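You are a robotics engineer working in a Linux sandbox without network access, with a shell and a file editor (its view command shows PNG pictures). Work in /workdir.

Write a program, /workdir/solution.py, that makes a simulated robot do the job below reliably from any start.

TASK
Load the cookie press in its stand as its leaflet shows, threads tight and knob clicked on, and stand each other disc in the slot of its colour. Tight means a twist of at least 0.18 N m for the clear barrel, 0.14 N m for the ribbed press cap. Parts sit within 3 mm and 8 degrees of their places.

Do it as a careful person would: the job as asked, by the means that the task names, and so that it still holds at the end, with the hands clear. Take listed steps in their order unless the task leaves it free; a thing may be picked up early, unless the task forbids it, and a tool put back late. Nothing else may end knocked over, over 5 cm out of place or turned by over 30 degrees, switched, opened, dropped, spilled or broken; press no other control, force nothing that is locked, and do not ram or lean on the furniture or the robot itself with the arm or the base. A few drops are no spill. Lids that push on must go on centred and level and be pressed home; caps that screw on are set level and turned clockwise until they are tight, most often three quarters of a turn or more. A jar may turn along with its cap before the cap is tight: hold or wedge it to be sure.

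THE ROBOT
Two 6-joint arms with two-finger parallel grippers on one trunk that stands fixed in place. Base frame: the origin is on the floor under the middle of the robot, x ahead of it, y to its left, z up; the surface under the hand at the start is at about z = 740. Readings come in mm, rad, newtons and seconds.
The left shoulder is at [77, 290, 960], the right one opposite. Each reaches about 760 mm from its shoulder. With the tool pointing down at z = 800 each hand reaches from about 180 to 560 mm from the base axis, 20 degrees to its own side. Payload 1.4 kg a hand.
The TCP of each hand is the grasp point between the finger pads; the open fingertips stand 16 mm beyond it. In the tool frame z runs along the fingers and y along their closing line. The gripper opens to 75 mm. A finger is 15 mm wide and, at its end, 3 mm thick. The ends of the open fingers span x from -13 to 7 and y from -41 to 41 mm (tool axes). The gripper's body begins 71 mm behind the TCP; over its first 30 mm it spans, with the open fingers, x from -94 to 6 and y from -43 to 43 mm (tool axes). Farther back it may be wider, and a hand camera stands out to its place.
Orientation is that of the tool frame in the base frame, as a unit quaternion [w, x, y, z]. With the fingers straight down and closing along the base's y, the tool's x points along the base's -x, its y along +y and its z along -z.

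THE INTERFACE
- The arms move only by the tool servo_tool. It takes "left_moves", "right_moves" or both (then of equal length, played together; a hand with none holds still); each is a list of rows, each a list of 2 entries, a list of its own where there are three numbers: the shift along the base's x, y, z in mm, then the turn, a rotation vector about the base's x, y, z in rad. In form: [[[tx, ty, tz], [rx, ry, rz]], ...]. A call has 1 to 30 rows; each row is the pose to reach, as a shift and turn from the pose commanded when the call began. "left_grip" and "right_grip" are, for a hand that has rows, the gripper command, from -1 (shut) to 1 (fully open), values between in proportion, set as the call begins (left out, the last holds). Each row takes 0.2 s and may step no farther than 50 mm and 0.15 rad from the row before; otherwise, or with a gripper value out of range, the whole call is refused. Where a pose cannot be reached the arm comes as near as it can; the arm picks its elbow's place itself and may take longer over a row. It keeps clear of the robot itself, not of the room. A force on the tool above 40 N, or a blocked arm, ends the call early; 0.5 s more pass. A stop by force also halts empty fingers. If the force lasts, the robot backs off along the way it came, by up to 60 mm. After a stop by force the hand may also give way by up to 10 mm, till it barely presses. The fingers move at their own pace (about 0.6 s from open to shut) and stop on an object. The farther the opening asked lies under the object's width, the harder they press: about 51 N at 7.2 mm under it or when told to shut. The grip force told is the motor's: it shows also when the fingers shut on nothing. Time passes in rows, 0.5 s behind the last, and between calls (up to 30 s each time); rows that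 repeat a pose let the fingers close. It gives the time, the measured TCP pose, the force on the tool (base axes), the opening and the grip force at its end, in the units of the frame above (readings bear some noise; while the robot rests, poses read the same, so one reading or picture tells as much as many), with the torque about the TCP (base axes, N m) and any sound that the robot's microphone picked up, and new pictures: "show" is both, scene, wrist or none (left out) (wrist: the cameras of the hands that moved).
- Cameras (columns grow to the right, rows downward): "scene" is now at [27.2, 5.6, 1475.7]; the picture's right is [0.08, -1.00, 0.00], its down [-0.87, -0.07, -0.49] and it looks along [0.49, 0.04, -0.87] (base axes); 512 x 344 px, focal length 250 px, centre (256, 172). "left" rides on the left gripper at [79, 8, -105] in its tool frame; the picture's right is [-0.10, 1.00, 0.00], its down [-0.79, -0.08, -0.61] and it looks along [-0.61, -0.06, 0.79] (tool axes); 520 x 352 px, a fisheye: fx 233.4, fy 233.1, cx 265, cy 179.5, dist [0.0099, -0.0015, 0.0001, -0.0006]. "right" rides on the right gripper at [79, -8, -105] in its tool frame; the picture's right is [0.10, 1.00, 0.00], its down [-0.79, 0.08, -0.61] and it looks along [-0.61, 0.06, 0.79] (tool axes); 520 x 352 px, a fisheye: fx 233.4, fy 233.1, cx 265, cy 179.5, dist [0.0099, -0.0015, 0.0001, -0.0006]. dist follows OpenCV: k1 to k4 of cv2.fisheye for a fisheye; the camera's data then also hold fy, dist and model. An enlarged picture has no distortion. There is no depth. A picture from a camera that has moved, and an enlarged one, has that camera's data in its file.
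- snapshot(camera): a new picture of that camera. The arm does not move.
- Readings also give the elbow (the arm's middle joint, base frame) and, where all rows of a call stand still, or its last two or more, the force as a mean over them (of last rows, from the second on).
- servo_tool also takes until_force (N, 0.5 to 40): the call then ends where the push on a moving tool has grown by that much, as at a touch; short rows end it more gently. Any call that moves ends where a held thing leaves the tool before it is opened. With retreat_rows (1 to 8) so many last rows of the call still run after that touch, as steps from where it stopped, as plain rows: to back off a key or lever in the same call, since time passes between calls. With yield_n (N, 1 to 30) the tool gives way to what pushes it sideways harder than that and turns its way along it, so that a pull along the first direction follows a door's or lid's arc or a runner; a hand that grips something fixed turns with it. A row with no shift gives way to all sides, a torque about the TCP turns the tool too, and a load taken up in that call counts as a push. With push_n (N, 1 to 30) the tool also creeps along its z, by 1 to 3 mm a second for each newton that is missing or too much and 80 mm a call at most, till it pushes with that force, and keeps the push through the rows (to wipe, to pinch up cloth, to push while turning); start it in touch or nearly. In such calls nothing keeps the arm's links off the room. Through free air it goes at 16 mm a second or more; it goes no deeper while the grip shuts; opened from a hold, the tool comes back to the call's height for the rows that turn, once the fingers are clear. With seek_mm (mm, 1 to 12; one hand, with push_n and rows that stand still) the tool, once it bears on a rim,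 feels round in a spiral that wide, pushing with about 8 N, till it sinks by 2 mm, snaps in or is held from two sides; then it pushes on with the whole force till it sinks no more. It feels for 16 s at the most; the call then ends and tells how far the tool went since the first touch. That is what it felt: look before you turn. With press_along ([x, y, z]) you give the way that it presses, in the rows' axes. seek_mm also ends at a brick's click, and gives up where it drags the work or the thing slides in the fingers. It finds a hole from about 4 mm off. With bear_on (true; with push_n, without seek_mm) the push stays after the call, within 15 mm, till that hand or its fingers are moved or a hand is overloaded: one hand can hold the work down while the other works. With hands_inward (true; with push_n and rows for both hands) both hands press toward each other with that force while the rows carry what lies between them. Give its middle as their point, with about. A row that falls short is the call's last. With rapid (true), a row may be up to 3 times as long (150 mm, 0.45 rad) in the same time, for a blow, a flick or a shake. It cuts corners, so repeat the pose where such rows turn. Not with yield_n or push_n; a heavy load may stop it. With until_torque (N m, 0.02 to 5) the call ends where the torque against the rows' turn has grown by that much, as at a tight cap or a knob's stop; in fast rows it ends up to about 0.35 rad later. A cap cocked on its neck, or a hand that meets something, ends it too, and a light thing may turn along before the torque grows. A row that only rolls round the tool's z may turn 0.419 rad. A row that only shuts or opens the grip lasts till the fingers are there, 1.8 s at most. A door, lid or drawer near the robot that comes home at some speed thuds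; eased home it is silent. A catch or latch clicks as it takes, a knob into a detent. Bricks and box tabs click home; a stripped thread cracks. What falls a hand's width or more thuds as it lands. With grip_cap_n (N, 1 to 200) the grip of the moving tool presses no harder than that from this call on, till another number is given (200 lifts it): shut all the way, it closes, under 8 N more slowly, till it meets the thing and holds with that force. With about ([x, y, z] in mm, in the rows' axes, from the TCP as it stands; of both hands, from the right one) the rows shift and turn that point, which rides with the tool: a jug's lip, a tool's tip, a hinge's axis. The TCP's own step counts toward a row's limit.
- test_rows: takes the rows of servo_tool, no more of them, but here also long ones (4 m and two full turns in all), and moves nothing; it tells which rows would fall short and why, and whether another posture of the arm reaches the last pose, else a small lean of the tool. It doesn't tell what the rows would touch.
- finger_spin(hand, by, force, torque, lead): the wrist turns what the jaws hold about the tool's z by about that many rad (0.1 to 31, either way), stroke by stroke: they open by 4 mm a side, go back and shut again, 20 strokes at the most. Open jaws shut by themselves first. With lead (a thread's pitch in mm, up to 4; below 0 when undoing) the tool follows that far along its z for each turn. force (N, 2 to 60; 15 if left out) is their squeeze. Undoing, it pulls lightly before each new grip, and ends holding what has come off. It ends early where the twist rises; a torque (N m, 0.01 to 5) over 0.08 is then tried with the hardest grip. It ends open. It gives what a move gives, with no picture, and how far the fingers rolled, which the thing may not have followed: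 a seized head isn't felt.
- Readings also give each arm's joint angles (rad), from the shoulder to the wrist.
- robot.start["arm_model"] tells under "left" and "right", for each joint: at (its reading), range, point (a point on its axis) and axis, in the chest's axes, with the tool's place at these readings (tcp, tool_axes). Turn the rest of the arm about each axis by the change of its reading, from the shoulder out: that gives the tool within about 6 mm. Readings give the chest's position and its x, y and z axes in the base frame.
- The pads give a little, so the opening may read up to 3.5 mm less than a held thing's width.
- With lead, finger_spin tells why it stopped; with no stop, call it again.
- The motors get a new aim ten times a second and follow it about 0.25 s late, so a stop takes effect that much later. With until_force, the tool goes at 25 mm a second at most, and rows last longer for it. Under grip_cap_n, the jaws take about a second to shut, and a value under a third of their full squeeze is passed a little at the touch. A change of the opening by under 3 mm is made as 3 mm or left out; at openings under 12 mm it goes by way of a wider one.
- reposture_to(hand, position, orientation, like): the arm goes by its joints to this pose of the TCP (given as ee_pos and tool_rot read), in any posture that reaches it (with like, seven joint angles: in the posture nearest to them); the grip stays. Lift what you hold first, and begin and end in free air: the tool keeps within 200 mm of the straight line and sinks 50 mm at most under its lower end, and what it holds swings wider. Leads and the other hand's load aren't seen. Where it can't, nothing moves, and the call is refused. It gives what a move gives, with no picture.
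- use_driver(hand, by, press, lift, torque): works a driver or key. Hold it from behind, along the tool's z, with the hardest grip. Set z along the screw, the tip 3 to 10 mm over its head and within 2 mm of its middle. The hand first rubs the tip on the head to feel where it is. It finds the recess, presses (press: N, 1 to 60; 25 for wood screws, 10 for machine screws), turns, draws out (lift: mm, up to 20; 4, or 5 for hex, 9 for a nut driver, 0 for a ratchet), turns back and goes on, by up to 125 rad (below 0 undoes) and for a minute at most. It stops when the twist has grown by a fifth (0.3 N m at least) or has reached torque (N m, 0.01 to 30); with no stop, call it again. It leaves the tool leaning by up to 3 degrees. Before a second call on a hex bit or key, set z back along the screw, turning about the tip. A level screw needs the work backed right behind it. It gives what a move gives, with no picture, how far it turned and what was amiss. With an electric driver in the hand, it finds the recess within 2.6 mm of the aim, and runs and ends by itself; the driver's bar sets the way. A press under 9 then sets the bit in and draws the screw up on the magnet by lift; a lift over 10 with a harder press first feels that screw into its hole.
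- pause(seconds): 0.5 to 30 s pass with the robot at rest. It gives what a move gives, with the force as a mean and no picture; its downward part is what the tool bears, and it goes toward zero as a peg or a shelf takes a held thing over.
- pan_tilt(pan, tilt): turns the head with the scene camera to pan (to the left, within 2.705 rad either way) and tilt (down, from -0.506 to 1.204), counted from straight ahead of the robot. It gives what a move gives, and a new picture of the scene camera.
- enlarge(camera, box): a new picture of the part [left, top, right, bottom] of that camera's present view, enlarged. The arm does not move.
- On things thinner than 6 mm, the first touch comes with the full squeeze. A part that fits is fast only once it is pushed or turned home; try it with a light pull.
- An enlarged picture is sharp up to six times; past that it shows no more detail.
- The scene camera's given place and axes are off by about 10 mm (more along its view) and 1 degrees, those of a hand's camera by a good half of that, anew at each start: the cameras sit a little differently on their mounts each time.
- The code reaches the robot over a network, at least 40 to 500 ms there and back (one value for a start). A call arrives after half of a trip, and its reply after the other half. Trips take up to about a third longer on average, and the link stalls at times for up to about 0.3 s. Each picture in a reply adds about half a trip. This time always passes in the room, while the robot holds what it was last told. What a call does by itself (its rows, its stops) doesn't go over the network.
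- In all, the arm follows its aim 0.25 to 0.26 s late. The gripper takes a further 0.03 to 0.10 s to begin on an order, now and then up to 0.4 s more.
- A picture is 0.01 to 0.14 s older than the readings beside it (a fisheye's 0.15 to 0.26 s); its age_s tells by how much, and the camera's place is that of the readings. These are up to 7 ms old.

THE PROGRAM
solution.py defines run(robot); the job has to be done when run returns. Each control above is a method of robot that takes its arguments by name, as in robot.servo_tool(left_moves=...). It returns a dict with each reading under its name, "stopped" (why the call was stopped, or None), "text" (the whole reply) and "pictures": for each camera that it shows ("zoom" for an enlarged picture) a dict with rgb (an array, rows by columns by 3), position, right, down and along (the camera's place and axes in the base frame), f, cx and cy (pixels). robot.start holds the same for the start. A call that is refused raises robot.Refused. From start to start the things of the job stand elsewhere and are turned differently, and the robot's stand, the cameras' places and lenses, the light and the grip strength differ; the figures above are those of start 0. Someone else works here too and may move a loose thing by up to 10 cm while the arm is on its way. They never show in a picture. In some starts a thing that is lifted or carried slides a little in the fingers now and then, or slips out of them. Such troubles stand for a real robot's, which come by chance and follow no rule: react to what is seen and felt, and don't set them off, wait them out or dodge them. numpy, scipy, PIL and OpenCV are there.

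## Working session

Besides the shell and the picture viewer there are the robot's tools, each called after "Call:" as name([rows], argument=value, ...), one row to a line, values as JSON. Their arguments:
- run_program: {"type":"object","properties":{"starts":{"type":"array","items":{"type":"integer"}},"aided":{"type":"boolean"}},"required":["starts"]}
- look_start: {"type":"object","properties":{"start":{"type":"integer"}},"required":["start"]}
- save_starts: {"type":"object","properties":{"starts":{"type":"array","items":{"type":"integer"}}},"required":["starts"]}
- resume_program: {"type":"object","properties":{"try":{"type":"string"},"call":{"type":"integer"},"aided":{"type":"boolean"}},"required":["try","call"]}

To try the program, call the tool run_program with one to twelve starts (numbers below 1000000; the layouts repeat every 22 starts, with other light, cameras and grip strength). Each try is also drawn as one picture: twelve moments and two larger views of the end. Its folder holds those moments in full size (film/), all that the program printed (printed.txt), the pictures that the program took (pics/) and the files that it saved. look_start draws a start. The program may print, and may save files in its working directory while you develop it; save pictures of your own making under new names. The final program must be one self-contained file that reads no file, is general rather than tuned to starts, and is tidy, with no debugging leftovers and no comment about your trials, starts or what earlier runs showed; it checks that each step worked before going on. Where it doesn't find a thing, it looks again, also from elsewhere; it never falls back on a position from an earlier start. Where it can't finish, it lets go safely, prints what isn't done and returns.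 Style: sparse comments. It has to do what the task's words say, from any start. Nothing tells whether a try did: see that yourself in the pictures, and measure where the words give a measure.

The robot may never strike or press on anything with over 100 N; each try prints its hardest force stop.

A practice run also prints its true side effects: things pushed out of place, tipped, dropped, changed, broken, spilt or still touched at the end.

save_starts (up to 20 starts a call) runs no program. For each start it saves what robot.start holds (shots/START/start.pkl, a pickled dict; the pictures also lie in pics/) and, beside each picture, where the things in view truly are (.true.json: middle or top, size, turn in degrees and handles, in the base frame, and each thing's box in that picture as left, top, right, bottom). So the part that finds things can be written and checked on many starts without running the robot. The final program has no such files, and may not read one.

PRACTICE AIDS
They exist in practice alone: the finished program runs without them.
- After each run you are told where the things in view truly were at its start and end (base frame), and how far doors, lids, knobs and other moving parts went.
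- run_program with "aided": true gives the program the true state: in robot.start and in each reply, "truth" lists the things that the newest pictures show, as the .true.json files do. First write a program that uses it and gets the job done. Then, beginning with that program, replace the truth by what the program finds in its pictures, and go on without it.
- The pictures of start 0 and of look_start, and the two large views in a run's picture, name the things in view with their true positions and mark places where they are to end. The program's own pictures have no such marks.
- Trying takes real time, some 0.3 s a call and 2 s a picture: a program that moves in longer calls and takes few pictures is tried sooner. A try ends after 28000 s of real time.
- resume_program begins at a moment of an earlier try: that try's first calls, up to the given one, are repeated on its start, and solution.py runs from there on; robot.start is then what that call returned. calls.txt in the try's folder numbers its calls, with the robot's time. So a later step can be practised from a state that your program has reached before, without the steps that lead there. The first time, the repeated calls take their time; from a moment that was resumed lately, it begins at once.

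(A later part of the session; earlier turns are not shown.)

```bash
cd /workdir && cat src/arm.py
```

```text
from shape import *

TABLE = 740.0
LOW = np.array([-2.3, -1.45, -1.5, -3.05, -1.48, -2.03])
HIGH = np.array([2.3, 2.0, 1.42, -0.06, 1.48, 2.03])
SAG = np.array([0.0, 0.0003, 0.002, 0.009, 0.009, 0.0])
STIFFNESS = np.array([80.0, 80, 80, 40, 10, 10])
DRAG = np.array([0, 1.5, 0, 0, 0, 0]) / 1000
PRESLIDE = np.array([6.0, 4, 4, 5, 4, 6]) / 1000
PLAY = np.array([1.5, 3.0, 3.0, 6.0, 4.0, 4.0]) / 1000
PLAY_SPAN = np.array([0.05, 0.35, 0.35, 0.3, 0.15, 0.1])
JOLT = np.array([1.5, 1.5, 1.5, 3.5, 3.5, 4.0]) / 1000
BACKLASH = 0.0023


class Trouble(Exception):
    """A step didn't come out as it should."""


def gravity(side, q):
    T, points, axes = fk(side, q)
    masses = [(1.0, (points[1] + points[2]) / 2, 2), (0.9, (points[2] + points[3]) / 2, 3), (0.4, points[3], 4),
              (0.35, points[4], 5), (0.75, points[4] + 70 * T[:3, 2], 6)]
    lever = np.array([sum(m * (c - points[j]) for m, c, k in masses if j < k) for j in range(6)])
    return 9.81e-3 * (np.cross(UP, lever) * axes).sum(1)


def jacobian(side, q):
    T, points, axes = fk(side, q)
    return np.vstack([np.cross(axes, T[:3, 3] - points).T, axes.T])


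def blend(A, B, t):
    return nudge(A, t * between(A, B))


class Belief:
    """Kalman filter over the errors of both arms and of the head camera, and over the stand's place."""
    ARM = {'left': 0, 'right': 18}
    HEAD, STAND = slice(36, 42), slice(42, 48)

    def __init__(self):
        arm = np.r_[np.radians([1.2, 0.8, 1.2, 2.5, 2.5, 2.5]), PLAY, 1, 1, 1, np.radians([0.4] * 3)]
        self.x = np.zeros(48)
        self.P = np.diag(np.r_[arm, arm, 10, 10, 14, np.radians([1.2] * 3), np.zeros(6)]**2)
        self.stand0 = None

    def stand(self, x=None):
        return nudge(self.stand0, (self.x if x is None else x)[self.STAND])

    def reset_stand(self, T):
        self.stand0 = T
        self.x[self.STAND] = 0
        self.P[self.STAND] = self.P[:, self.STAND] = 0
        self.P[self.STAND, self.STAND] = spread(30, 0.5, 0.05, 10)

    def loosen_stand(self, mm, degrees):
        self.P[self.STAND, self.STAND] += spread(mm, 0, 0, degrees)

    def travelled(self, side, dq):
        """Play in the joints is forgotten as they move."""
        i = self.ARM[side] + np.arange(6, 12)
        keep = np.exp(-np.abs(dq) / PLAY_SPAN)
        self.x[i] *= keep
        self.P[i] *= keep[:, None]
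        self.P[:, i] *= keep
        self.P[i, i] += (1 - keep**2) * PLAY**2

    def touched(self, side):
        """A contact may push the joints through their play."""
        i = self.ARM[side] + np.arange(6, 12)
        self.P[i, i] += JOLT**2

    def sight(self, camera, place, own):
        """Prepares a sighting of a part at place(x), unsure by own. Gives its covariance and the update."""
        x0 = np.r_[self.x, np.zeros(6)]
        P = np.zeros((54, 54))
        P[:48, :48], P[48:, 48:] = self.P, own
        now = camera(x0)

        def linear(x):
            def seen(y):
                return now @ inv(camera(y)) @ nudge(place(y), y[48:])
            T = seen(x)
            return T, np.array([between(T, seen(x + d)) for d in 1e-4 * np.eye(54)]).T * 1e4

        H0 = linear(x0)[1]
        ray = np.r_[(place(x0) - now)[:3, 3], 0, 0, 0]
        floor = spread(0.1, 0.1, 0.08, 0.05) + np.outer(ray, ray) * (1.5e-5 * np.linalg.norm(ray))**2
        S0 = H0 @ P @ H0.T + floor

        def update(fix):
            x = x0
            for _ in range(3):
                T, H = linear(x)
                S = H @ P @ H.T + floor
                K = P @ H.T @ np.linalg.inv(S)
                x = x0 + K @ (between(T, fix.T) + H @ (x - x0))
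            gained = np.linalg.inv(fix.cov) - np.linalg.inv(S0)
            after = P - K @ (S - np.linalg.inv(np.linalg.inv(S) + gained)) @ K.T
            self.x, self.P = x[:48], (after + after.T)[:48, :48] / 2
            return nudge(place(x), x[48:])
        return S0, update


class Arm:
    """One arm, moved and read in true coordinates."""

    def __init__(self, robot, side, belief):
        self.robot, self.side, self.belief = robot, side, belief
        self.sign = 1 if side == 'left' else -1
        self.q = self.command = None
        self.trail = [0.0]
        self.take(robot.start)
        self.lens = View(robot.start['pictures'][side])
        self.mount = inv(self.read) @ self.lens.T
        self.lag = np.array([1, -1])[:, None] * np.array([7, 4, 10, 9, 7, 6]) / 1000
        self.way = np.zeros(6)
        self.load = None
        self.parked = False

    def take(self, reply):
        w, *xyz = reply[self.side + '_tool_rot']
        self.read = pose(reply[self.side + '_ee_pos'], Rotation.from_quat([*xyz, w]).as_matrix())
        a = np.delete(reply[self.side + '_joint angles'], 2) - np.pi / 2 * np.array([0, 0, 1, 1, 1, 0])
        q = a * [-self.sign, 1, 1, 1, self.sign, self.sign]
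        J = jacobian(self.side, q)[:3]
        q = q + J.T @ np.linalg.solve(J @ J.T + 200**2 * np.eye(3), self.read[:3, 3] - fk(self.side, q)[0][:3, 3])
        if self.q is not None:
            motor, q[0] = q[0], self.q[0]
            for back in self.trail:
                q[0] = np.clip(q[0], motor + back - BACKLASH, motor + back + BACKLASH)
            self.trail = [0.0]
            self.belief.travelled(self.side, q - self.q)
        self.q, self.width, self.reply = q, reply[self.side + '_width'], reply
        self.bend = SAG * gravity(self.side, q)
        return reply

    def errors(self, x=None):
        e = (self.belief.x if x is None else x)[Belief.ARM[self.side]:][:18]
        return e[:6] + e[6:12], pose(e[12:15], rot(e[15:]))

    def tool(self, x=None):
        offset, end = self.errors(x)
        return fk(self.side, self.q + self.bend + offset)[0] @ end

    def camera(self, x=None):
        return self.tool(x) @ self.mount

    def tool_at(self, q, rough=False):
        offset, end = self.errors()
        return fk(self.side, q + (self.bend if rough else SAG * gravity(self.side, q)) + offset)[0] @ end

    def joints(self, T, rough=False):
        """Joint readings that put the tool truly at T, and the reach left over in mm."""
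        offset, end = self.errors()
        q, spare = ik(self.side, T @ inv(end))
        return q - offset - (self.bend if rough else SAG * gravity(self.side, q - offset)), spare

    def to_read(self, direction):
        return fk(self.side, self.q)[0][:3, :3] @ self.tool()[:3, :3].T @ direction

    def sync(self):
        """Makes the commanded pose known again."""
        T = fk(self.side, self.q)[0]
        x, y, z, w = Rotation.from_matrix(T[:3, :3]).as_quat()
        like = np.insert(self.q * [-self.sign, 1, 1, 1, self.sign, self.sign]
                         + np.pi / 2 * np.array([0, 0, 1, 1, 1, 0]), 2, 0)
        try:
            self.take(self.robot.reposture_to(hand=self.side, position=T[:3, 3].tolist(),
                                              orientation=[float(a) for a in (w, x, y, z)], like=like.tolist()))
        except self.robot.Refused:
            pass
        self.command = T

    def aim(self):
        if self.command is None:
            self.sync()
        return self.command

    def send(self, poses, grip=None, **options):
        chain = [self.aim()]
        for T in poses:
            step = between(chain[-1], T)
            n = int(max(np.linalg.norm(step[:3]) / 48, np.linalg.norm(step[3:]) / 0.145)) + 1
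            chain += [blend(chain[-1], T, k / n) for k in range(1, n + 1)]
        if grip is not None:
            options[self.side + '_grip'] = float(np.clip(grip / 37.5 - 1, -1, 1))
        for i in range(1, len(chain), 30):
            rows = [between(chain[i - 1], T).reshape(2, 3).tolist() for T in chain[i:i + 30]]
            reply = self.take(self.robot.servo_tool(**{self.side + '_moves': rows}, **options))
            if reply['stopped'] or 'out of reach' in reply['text']:
                self.command = None
                return reply
        self.command = chain[-1]
        return reply

    def band(self, q):
        """How far each joint's command must lead it, up or down, before it slides."""
        return self.lag + np.array([[1], [-1]]) * DRAG * np.abs(gravity(self.side, q))

    def follow(self, path, hold=0, free=True, press=0.0, insist=False, **options):
        """Runs through joint readings, one a row, leading each joint by the lag that its friction causes."""
        lead, last, origin, poses = ik(self.side, self.aim())[0] - self.q, self.q, self.q, []
        if np.abs(lead).max() > 0.15:
            lead = np.zeros(6)
        for q, force in zip(path, np.broadcast_to(press, len(path))):
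            high, low = self.band(q)
            change = (q - last) * (high - low) / PRESLIDE
            if insist:
                high, low = np.maximum(high, lead), np.minimum(low, lead)
            lead = np.clip(lead + change, low, high)
            self.way = np.clip(self.way + (q - last) / 0.006, -1, 1)
            push = jacobian(self.side, q)[2] * -1e-3 * force / STIFFNESS
            poses.append(fk(self.side, np.clip(q + lead + push, LOW - 0.02, HIGH + 0.02))[0])
            last = q
        self.trail = [q[0] - last[0] for q in path[-30:]]
        reply = self.send(poses + poses[-1:] * hold, **options)
        if free and hold and not np.any(press) and self.command is not None:
            for j in np.flatnonzero((np.abs(self.q - origin) > 0.008) & (np.abs(self.way) > 0.99)):
                self.lag[int(self.way[j] < 0), j] += 0.35 * np.clip(last[j] - self.q[j], -0.01, 0.01)
            self.lag[0] = np.maximum(self.lag[0], self.lag[1] + 0.002)
        return reply

    def relax(self):
        """Takes the strain off the joints, so that they don't creep on."""
        return self.send([fk(self.side, self.q + self.lag.mean(0))[0]])

    def straight(self, goals, step=12.0, turn=0.06):
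        """Joint readings along straight lines through true poses."""
        path, last = [], self.tool()
        for T in goals:
            d = between(last, T)
            n = int(max(np.linalg.norm(d[:3]) / step, np.linalg.norm(d[3:]) / turn)) + 1
            path += [self.joints(blend(last, T, k / n))[0] for k in range(1, n + 1)]
            last = T
        return path

    def go(self, *goals, step=12.0, turn=0.06, **options):
        self.aim()
        return self.follow(self.straight(goals, step, turn), **options)

    def swing(self, stops, pace=1.0, **options):
        """Through joint readings by the joints, easing in and out."""
        self.aim()
        fine = [self.q]
        for q in stops:
            fine += list(np.linspace(fine[-1], q, 21)[1:])
        poses = [fk(self.side, q)[0] for q in fine]
        steps = np.array([between(a, b) for a, b in zip(poses, poses[1:])])
        cost = np.r_[0, np.cumsum(np.maximum(np.linalg.norm(steps[:, :3], axis=1) / 40,
                                             np.linalg.norm(steps[:, 3:], axis=1) / 0.13) + 1e-6)] / pace
        n = int(cost[-1]) + 2
        ease = np.minimum(np.minimum(np.arange(n) + 1, n - np.arange(n)) / 2, 1)
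        at = np.cumsum(ease) / ease.sum() * cost[-1]
        return self.follow(np.array([np.interp(at, cost, a) for a in np.array(fine).T]).T, **options)

    def dipped(self, point, z):
        """The joint readings at which the shoulder alone has brought a point of the tool to height z."""
        q = self.q.copy()
        for _ in range(3):
            p = apply(self.tool_at(q), point)
            _, places, axes = fk(self.side, q)
            q[1] += (z - p[2]) / np.cross(axes[1], p - places[1])[2]
        return q

    def trim(self, point, goal, within, tries, dipping=False):
        """Brings a point of the tool over the goal, or onto the arc that dips to it, by the joints that stick least."""
        for left in range(tries, -1, -1):
            q = self.dipped(point, goal[2]) if dipping else self.q
            p = apply(self.tool_at(q), point)
            d = (goal - p)[:2]
            if np.linalg.norm(d) <= within or not left:
                return np.linalg.norm(d)
            _, places, axes = fk(self.side, q)
            dq = np.zeros(6)
            dq[[0, 3]] = np.linalg.lstsq(np.cross(axes, p - places)[[0, 3], :2].T, d, rcond=0.1)[0]
            self.follow([self.q + dq], hold=1, free=False, insist=True)

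    def dip(self, point, z):
        """Lowers by the shoulder alone, whose arc stays true however it sticks and slips."""
        q = self.dipped(point, z)
        rows = int(abs(q[1] - self.q[1]) / 0.007) + 2
        return self.follow(np.linspace(self.q, q, rows)[1:], hold=2, free=False, insist=True)

    def grip(self, width, rows=1, **options):
        return self.send([self.aim()] * rows, grip=width, **options)

    def view(self, picture):
        return View(picture, self.camera())

    def wide(self):
        return self.view(self.robot.snapshot(camera=self.side)['pictures'][self.side])

    def close_up(self, points, least=90):
        """An enlarged picture that holds these points of the base frame."""
        self.lens.T = self.camera()
        uv = self.lens.px(np.atleast_2d(points))
        half = np.clip(np.ptp(uv, axis=0).max() / 2 + 10, least / 2, 140)
        middle = np.clip((uv.min(0) + uv.max(0)) / 2, half, [self.lens.w - half, self.lens.h - half])
        box = np.r_[middle - half, middle + half].round().tolist()
        return self.view(self.robot.enlarge(camera=self.side, box=box)['pictures']['zoom'])

    def blocks(self):
        return placed(self.tool(), finger_blocks(self.width))

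    def find_fingers(self):
        """Finds the fingers in the hand's own picture, which tells where its camera truly sits."""
        shape, tool = finger_shape(self.width), self.tool()
        view = self.close_up(apply(tool, [[0, -55, -25], [0, 55, -25], [0, 0, 35]]))
        starts = [s for depth in (-12, -6, 0, 6, 12)
                  for s in slide(shape, view, pose(depth * view.T[:3, 2]) @ tool, 16, keep=1)]
        fixes = [refine(shape, [view], T, spread(6, 6, 0.6, 0.6), reaches=(3, 2, 1, 0.6, 0.4, 0.4), guess=tool)
                 for _, T in sorted(starts, key=lambda s: -s[0])[:3]]
        best = max(fixes, key=lambda f: f.count)
        if best.support > 0.7:
            self.mount = inv(best.T) @ view.T
        return best.support > 0.7


def search(shape, view, T, prior, blocks=(), radius=None, others=(), plain=False):
    """Fits a part that may be some way off its expected pose T, or off one of the others."""
    radius = radius or float(np.clip(3 * np.sqrt(np.linalg.eigvalsh(prior[:3, :3])[-1]), 7, 60))
    ray = view.rays([view.w / 2, view.h / 2])
    deep = np.sqrt(ray @ prior[:3, :3] @ ray)
    starts = sorted((s for S in (T, *others) for k in ((0, -1.3, 1.3) if deep > 1.5 else (0,))
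                     for s in slide(shape, view, pose(k * deep * ray) @ S, radius, blocks, 2, plain)), key=lambda s: -s[0])
    reaches = [r for r in (6, 4, 2.5) if r < radius / 3] + [1.8, 1.8, 1.2, 0.8, 0.5, 0.5]
    fixes = [refine(shape, [view], S, prior, blocks, reaches, T, plain)
             for score, S in starts[:4] if score > 0.7 * starts[0][0]]
    return max(fixes, key=lambda f: f.count, default=Fix(T, prior, 0.0, 0, 9.0))


def swivelled(T, about, degrees):
    return [pose(about, rz(np.radians(a))) @ pose(-about) @ T for a in degrees]
```

```bash
cd /workdir && cat src/world.py src/plan.py
```

```text
from arm import *
from functools import lru_cache


def shell(r, z0, z1, gap=7.0):
    """Points over the side and top of an upright cylinder."""
    rings = [(r, z) for z in np.linspace(z0, z1, int((z1 - z0) / gap) + 2)] + [(a, z1) for a in np.arange(0, r - 3, gap)]
    return np.vstack([spokes(int(6.3 * a / gap) + 1) * a + z * UP for a, z in rings])


def lattice(low, high, gap):
    axes = [np.linspace(a, b, int(np.ceil((b - a) / gap)) + 1) for a, b in zip(low, high)]
    return np.stack(np.meshgrid(*axes), -1).reshape(-1, 3)


def level(T):
    return pose([*T[:2, 3], TABLE], rz(np.arctan2(T[1, 0], T[0, 0])))


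FACE = np.array([(x, z) for z in np.arange(15.35, -8, -0.5)
                 for x in np.arange(4.75, np.interp(z, [-34, 1, 15.6], [-49, -21.3, -6]), -0.5)])


class Grip:
    """A way to hold a part: the tool's pose in the part's frame, and the width between the pads."""

    def __init__(self, G, width, tilt, kind):
        self.G, self.width, self.tilt, self.kind = G, width, tilt, kind


def from_above(width, low, high, tilt, yaw=0):
    """The pads hold an upright part between two heights, their lowest corner at low."""
    R = hand(0, tilt)
    P = FACE[:, :1] * R[:, 0] + FACE[:, 1:] * R[:, 2]
    z = low + 0.25 - P[:, 2].min()
    touching = P[P[:, 2] + z <= min(high, low + 9)]
    return Grip(pose(R=rz(np.radians(yaw))) @ pose([-touching[:, 0].mean(), 0, z], R), width, tilt, 'above')


def from_side(width, z, tilt):
    R = hand(0, tilt)
    return Grip(pose(z * UP - R @ [-1, 0, 8], R), width, tilt, 'side')


def by_rim(tilt):
    R = hand(0, tilt)
    return Grip(pose(1.5 * UP - R @ [-0.5, 0, 11], R), 48.0, tilt, 'rim')


def by_faces(depth):
    return Grip(pose([24 - depth + 15.6, 0, 1.5], np.array([[0, 0, -1], [-1, 0, 0], [0, 1, 0]])), 3.0, 0, 'faces')


class Part:
    def __init__(self, name, shape, radius, height, grips, force, cover=None, turns=24, flips=False):
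        self.name, self.shape, self.radius, self.height = name, shape, radius, height
        self.grips, self.force = grips, force
        self.points = np.vstack([shell(*c) for c in cover or [(radius, 0, height)]])
        self.body = np.vstack([spokes(12) * radius * 1.02 + z * UP for z in (0, height)])
        self.planes = solid(self.body)
        self.cover = [drum(r + 1, a, b) for r, a, b in cover or [(radius, 0, height)]]
        self.likes = [pose(R=rz(2 * np.pi * k / turns)) for k in range(turns)]
        if flips:
            self.likes += [S @ pose(height * UP, rx(np.pi)) for S in self.likes]
        self.T = self.seat = None
        self.home = False

    def centre(self, T=None):
        return apply(self.T if T is None else T, self.height / 2 * UP)


TILTS = (0, 8, 16, 24, 32, 40, 48, -12)
SPARES = {'star disc': WARM, 'heart disc': BLUE, 'fish disc': COOL, 'shell disc': WARM}


def make_parts():
    def above(width, low, high, yaw=0):
        return [from_above(width, low, high, t, yaw) for t in TILTS]

    def aside(width, z):
        return [from_side(width, z, t) for t in (-62, -54, -46, 46, 54, 62)]

    parts = [
        Part('nozzle ring', ring_shape(), 32, 21, above(56.5, 10.5, 21, 30), 25, turns=6),
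        Part('tree disc', disc_shape(GREEN), 24, 3, above(48, 0.3, 3), 12),
        Part('clear barrel', barrel_shape(), 24, 95, above(48, 74, 95) + aside(48, 66), 40),
        Part('dough log', dough_shape(), 19.5, 50, above(39, 38, 47), 5, flips=True),
        Part('piston', piston_shape(), 20, 78, above(12, 53, 67), 25, [(20, 0, 7), (6, 7, 78)]),
        Part('press cap', cap_shape(), 29, 17, above(58, 3, 15), 40),
        Part('palm knob', knob_shape(), 19, 28, above(38, 12.5, 23.4), 40)]
    spare = [by_faces(13)] + [by_rim(t) for t in (-90, -75, -60, -45, 45, 60, 75)]
    parts += [Part(name, disc_shape(colour), 24, 3, spare, 15, turns=48, flips=True) for name, colour in SPARES.items()]
    return {p.name: p for p in parts}


def box(x, y, z):
    return np.array([(a, b, c) for a in x for b in y for c in z], float)


class Hull:
    """Convex pieces, for quick distances to points."""

    def __init__(self, pieces):
        planes = [solid(p) for p in pieces]
        self.planes, self.first = np.vstack(planes), np.cumsum([0] + [len(p) for p in planes[:-1]])
        self.corners = np.vstack(pieces)

    def distance(self, P):
        return np.maximum.reduceat(P @ self.planes[:, :3].T + self.planes[:, 3], self.first, axis=1).min(initial=99)


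@lru_cache(None)
def hand_hull(width, side):
    sections = [(15.6, -6, 3), (1, -21.5, 5), (-11, -31, 7), (-34, -49, 15.5), (-71, -90, 30)]
    pieces = [np.vstack([box((back, 5), (k * width / 2, k * (width / 2 + thick)), (z,)) for z, back, thick in pair])
              for k in (-1, 1) for pair in (sections[:2], sections[1:4], sections[3:])]
    y = 8 if side == 'left' else -8
    camera = apply(pose((79, y, -105), ry(-0.66)), box((-16, 16), (-16, 16), (-29, 2)))
    return Hull(pieces + [box((-100, 12), (-52, 52), (-135, -65)), box((-85, -3), (-42, 42), (-205, -135)),
                          camera, box((0, 85), (y / 2 - 13, y / 2 + 13), (-140, -104))])


class World:
    """Where everything is, as far as it is known."""

    def __init__(self, belief):
        self.belief, self.parts = belief, make_parts()
        self.fixtures = {'robot': np.vstack([lattice((160, -430, 760), (160, 430, 895), 15),
                                             lattice((0, -430, 895), (160, 430, 895), 20)])}
        self.stand_points = np.vstack([lattice((-140, -48, DECK), (140, 48, DECK), 8),
                                       spokes(36) * 36 + SOCKET + 8 * UP])
        self.holder = self.table = None
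        self.slots, self.lodgers = {}, {}

    def settle(self):
        """Parts that sit in the stand go along with it."""
        for part in self.parts.values():
            if part.seat is not None:
                part.T = self.belief.stand() @ part.seat

    def obstacles(self, *leave):
        clouds = list(self.fixtures.values()) + [apply(self.belief.stand(), self.stand_points)]
        if self.holder is not None:
            clouds.append(apply(self.holder, lattice((-72, -32, 18), (72, 32, 18), 8)))
        return np.vstack(clouds + [apply(p.T, p.points) for p in self.parts.values()
                                   if p.T is not None and p not in leave])


def clearance(side, q, T, width, points, load=None):
    """Room between the obstacles and an arm whose tool is at T. load is a held part with its pose in the tool."""
    hull = hand_hull(int(width), side)
    near = points[np.abs(points - apply(T, (-20, 0, -60))).max(1) < 260]
    P = apply(inv(T), near)
    heights = apply(T, hull.corners)[:, 2] - TABLE
    room = [hull.distance(P[np.abs(P - (0, 0, -95)).max(1) < 150]), heights[hull.corners[:, 2] < -20].min()]
    if heights.min() < -0.6:
        return heights.min()
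    joints = fk(side, q)[1]
    for centre in (joints[3], joints[4], 0.7 * joints[3] + 0.3 * joints[2]):
        room.append(np.linalg.norm(near - centre, axis=1).min(initial=199) - 48)
    if load is not None:
        part, H = load
        P = apply(inv(H), P)
        P = P[np.abs(P).max(1) < 140]
        room += [(P @ part.planes[:, :3].T + part.planes[:, 3]).max(1).min(initial=99),
                 apply(T @ H, part.body)[:, 2].min() - TABLE]
    return min(room)


def strain(q, spare):
    """How awkward a posture is; infinite if it can't be taken."""
    margin = np.minimum(q - LOW, HIGH - q).min()
    if spare < 5 or margin < 0.04:
        return np.inf
    return (max(55 - spare, 0) / 25)**2 + (max(0.2 - margin, 0) / 0.12)**2 + 0.25 * q[5]**2 + 0.8 * q[4]**2


def opening_for(grip):
    return float(np.clip(grip.width + 19, 27, 75))


def pose_cost(arm, T, width, points, rise, limit=np.inf):
    """The cost of having the tool at T and of coming down to it from rise above."""
    if T[2, 2] > -0.35:
        return np.inf
    stops = [(S, *arm.joints(S, rough=True)) for S in (T, pose(rise * UP) @ T)]
    cost = max(strain(q, spare) for _, q, spare in stops) + 3 * T[2, 1]**2
    if cost >= limit:
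        return np.inf
    room = min(clearance(arm.side, q, S, width, points) for S, q, _ in stops)
    return np.inf if room < 2.5 else cost + (max(13 - room, 0) / 5)**2


def best_pose(arm, poses, width, points, rise):
    best = np.inf, None
    for T in poses:
        cost = pose_cost(arm, T, width, points, rise, best[0])
        if cost < best[0]:
            best = cost, T
    return best


def raised(arm, T, z):
    """Joint readings for the tool at height z or higher over T, drawn toward the shoulder where it must be."""
    inward = (SH[arm.side] - T[:3, 3]) * [1, 1, 0]
    for back in (0, 30, 60, 100, 150, 200):
        q, spare = arm.joints(pose(max(z - T[2, 3], 0) * UP + back * inward / np.linalg.norm(inward)) @ T, rough=True)
        q = np.clip(q, LOW + 0.04, HIGH - 0.04)
        if spare > 12:
            break
    return q


WAYS = np.vstack([UP, spokes(8), (spokes(8) + UP) * 0.7])


def route(arm, goal, width, points, load=None):
    """Joint stops that bring the arm to the goal clear of everything, or None."""
    def place(q):
        return arm.tool_at(q, rough=True)

    def room(q):
        return clearance(arm.side, q, place(q), width, points, load)

    def way_out(q):
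        stops = [q]
        while room(stops[-1]) < 26 and len(stops) < 9:
            steps = [np.clip(arm.joints(pose(12 * d) @ place(stops[-1]), rough=True)[0], LOW + 0.02, HIGH - 0.02) for d in WAYS]
            stops.append(max(steps, key=room))
        return stops

    def free(stops, wanted, slope):
        fine = [q for a, b in zip(stops, stops[1:]) for q in np.linspace(a, b, int(np.abs(b - a).max() / 0.04) + 2)[1:]]
        spots = np.array([place(q)[:3, 3] for q in fine])
        needs = np.minimum(wanted, np.minimum(*(r - 1 + slope * np.linalg.norm(spots - T[:3, 3], axis=1) for r, T in ends)))
        return all(room(fine[i]) >= needs[i] for i in np.argsort(np.arange(len(fine)) % 4, kind='stable'))

    def links(first, last):
        yield []
        for z in (830, 860, 895, 935, 980, 1030):
            a, b, middle = (raised(arm, place(q), z) for q in (first, last, (first + last) / 2))
            yield from ([middle], [a], [b], [a, b], [a, middle, b])
        rng = np.random.default_rng(0)
        for _ in range(40):
            a, b = (raised(arm, T, T[2, 3] + rng.uniform(0, 90)) for T in map(place, (first, last)))
            yield [a, np.clip((a + b) / 2 + [0, -0.5, 0, 0, 0, 0] + rng.normal(0, 0.25, 6), LOW + 0.1, HIGH - 0.1), b]

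    ends = [(room(q), place(q)) for q in (arm.q, goal)]
    for escape, wanted, slope in ((False, 22, 0.2), (True, 22, 0.12), (True, 11, 0.03)):
        out, back = (way_out(q) if escape else [q] for q in (arm.q, goal))
        for via in links(out[-1], back[-1]):
            if free(out + via + back[::-1], wanted, slope):
                return out[1:] + via + back[::-1]
    return None
from survey import *

# for each part of the press: the height of its seat above the deck, and how far above that it first meets a rim
STACK = {'nozzle ring': (0.0, 8.0), 'tree disc': (6.5, 14.5), 'clear barrel': (9.5, 11.5), 'dough log': (9.5, 95.0),
         'piston': (59.5, 45.0), 'press cap': (93.5, 33.0), 'palm knob': (126.5, 11.0)}
# parts that are let go above their seat, as the fingers can't follow them in
SHORT = {'tree disc': 14.6, 'dough log': 58.5}
TWIST = {'clear barrel': 0.18, 'press cap': 0.14}


def seat_of(world, part, slot=None):
    """A part's place in the stand's frame, and how far above it the part first meets a rim."""
    if part.name in HUES:
        return standing(SLOTS[world.slots[part.name] if slot is None else slot], 32), 14.0
    height, entry = STACK[part.name]
    return pose(SOCKET + height * UP), entry


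def rise_over(part, T, tool):
    """How far to lift the tool so that its fingertips are well above the part at T."""
    return apply(T, part.body)[:, 2].max() + 26 - apply(tool, (0, 0, 15.6))[2]


class Option:
    def __init__(self, cost, arm, grip, like):
        self.cost, self.arm, self.grip, self.like = cost, arm, grip, like


def options_at(arms, part, T, points, grips, rise=None):
    """For each arm and grip, the best way to have the part in hand at T."""
    table = {}
    for arm in arms:
        for grip in grips:
            best = Option(np.inf, arm, grip, None)
            for like in part.likes:
                tool = T @ like @ grip.G
                cost = pose_cost(arm, tool, opening_for(grip), points, rise or rise_over(part, T, tool), best.cost)
                if cost < best.cost:
                    best = Option(cost, arm, grip, like)
            if best.like is not None:
                best.cost += (min(abs(grip.tilt), 90 - abs(grip.tilt)) / 40)**2 + 0.7 * (grip.kind == 'rim')
                table[arm, grip] = best
    return table


def stroke_range(arm, part, grip, T, points):
    """The turns in degrees, either way from the part's pose T, that the hand can make with it."""
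    ends = []
    for way in (1, -1):
        angle = 0
        while abs(angle) < 100 and pose_cost(arm, swivelled(T, T[:3, 3], [angle + 10 * way])[0] @ grip.G,
                                             opening_for(grip), points, 0) < 4.5:
            angle += 10 * way
        ends.append(angle)
    return ends


def seat_options(world, arms, part, slot=None):
    seat, entry = seat_of(world, part, slot)
    short = SHORT.get(part.name, 0)
    T, points = pose((short + 11) * UP) @ world.belief.stand() @ seat, world.obstacles(part)
    table = options_at(arms, part, T, points, [g for g in part.grips if g.kind != 'side'], entry - short + 8)
    if part.name in TWIST:
        for o in table.values():
            o.cost += (70 / max(np.ptp(stroke_range(o.arm, part, o.grip, T @ o.like, points)), 10))**2
    return table


def free_spots(world, arms, part):
    """A few open places on the table: one for both arms, and one nearer to each."""
    points = world.obstacles(part)
    grid = np.array([p for p in lattice((260, -420, TABLE), (600, 420, TABLE), 20)
                     if cv2.pointPolygonTest(world.table, tuple(p[:2]), True) > 55])
    room = cKDTree(points[:, :2]).query(grid[:, :2])[0] - part.radius
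    crowding = (np.maximum(55 - room, 0) / 18)**2 + 1e3 * (room < 14)
    far = [((np.linalg.norm((grid - SH[a.side])[:, :2], axis=1) - 400) / 90)**2 for a in arms]
    spots = []
    for cost in (np.maximum(*far), np.maximum(*far), *far):
        cost = cost + crowding + sum(1e3 * (np.linalg.norm(grid - s, axis=1) < 70) for s in spots)
        if cost.min() < 1e3:
            spots.append(grid[cost.argmin()])
    return spots


class Move:
    """One carry: to the part's seat, or to a stop on the way, which is a pose on the table or a slot of the stand."""

    def __init__(self, here, there, extra=0.0, spot=None, slot=None):
        costs = {k: here[k].cost + there[k].cost for k in here if k in there}
        best = min(costs, key=costs.get, default=None)
        self.cost, self.take, self.leave = costs.get(best, np.inf) + extra, here.get(best), there.get(best)
        self.spot, self.slot = spot, slot


def cheapest(moves):
    return min(moves, key=lambda m: m.cost, default=Move({}, {}))


def other_slots(world, part):
    return [k for k in range(4) if k not in world.lodgers and k != world.slots[part.name]]


def plan_move(world, arms, part, here=None, aside=False):
    """The next carry of a part; aside, it is to a stop in any case."""
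    points = world.obstacles(part)
    here = here or options_at(arms, part, part.T, points, part.grips)
    there = seat_options(world, arms, part)
    moves = [] if aside else [Move(here, there)]
    if cheapest(moves).cost > 5:
        if part.name in HUES:
            for k in other_slots(world, part):
                stop = seat_options(world, arms, part, k)
                owner = next(p for p in world.parts.values() if world.slots.get(p.name) == k)
                moves.append(Move(here, stop, Move(stop, there).cost + 3.5 + 3 * (owner.seat is not None), slot=k))
        else:
            for spot in map(pose, free_spots(world, arms, part)):
                stop = options_at(arms, part, spot, points, part.grips)
                moves.append(Move(here, stop, Move(stop, there).cost + 3.5, spot=spot))
    return cheapest(moves)


def hemmed_in(world, arms, part):
    """Whether the finished press will stand in the way of taking this spare disc."""
    press = [world.parts[name] for name in STACK]
    tower = [apply(world.belief.stand() @ seat_of(world, p)[0], p.points) for p in press]
    points = world.obstacles(part, *press)
    free, later = (min((o.cost for o in options_at(arms, part, part.T, P, part.grips[:1]).values()), default=np.inf)
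                   for P in (points, np.vstack([points] + tower)))
    return later > free + 2
```

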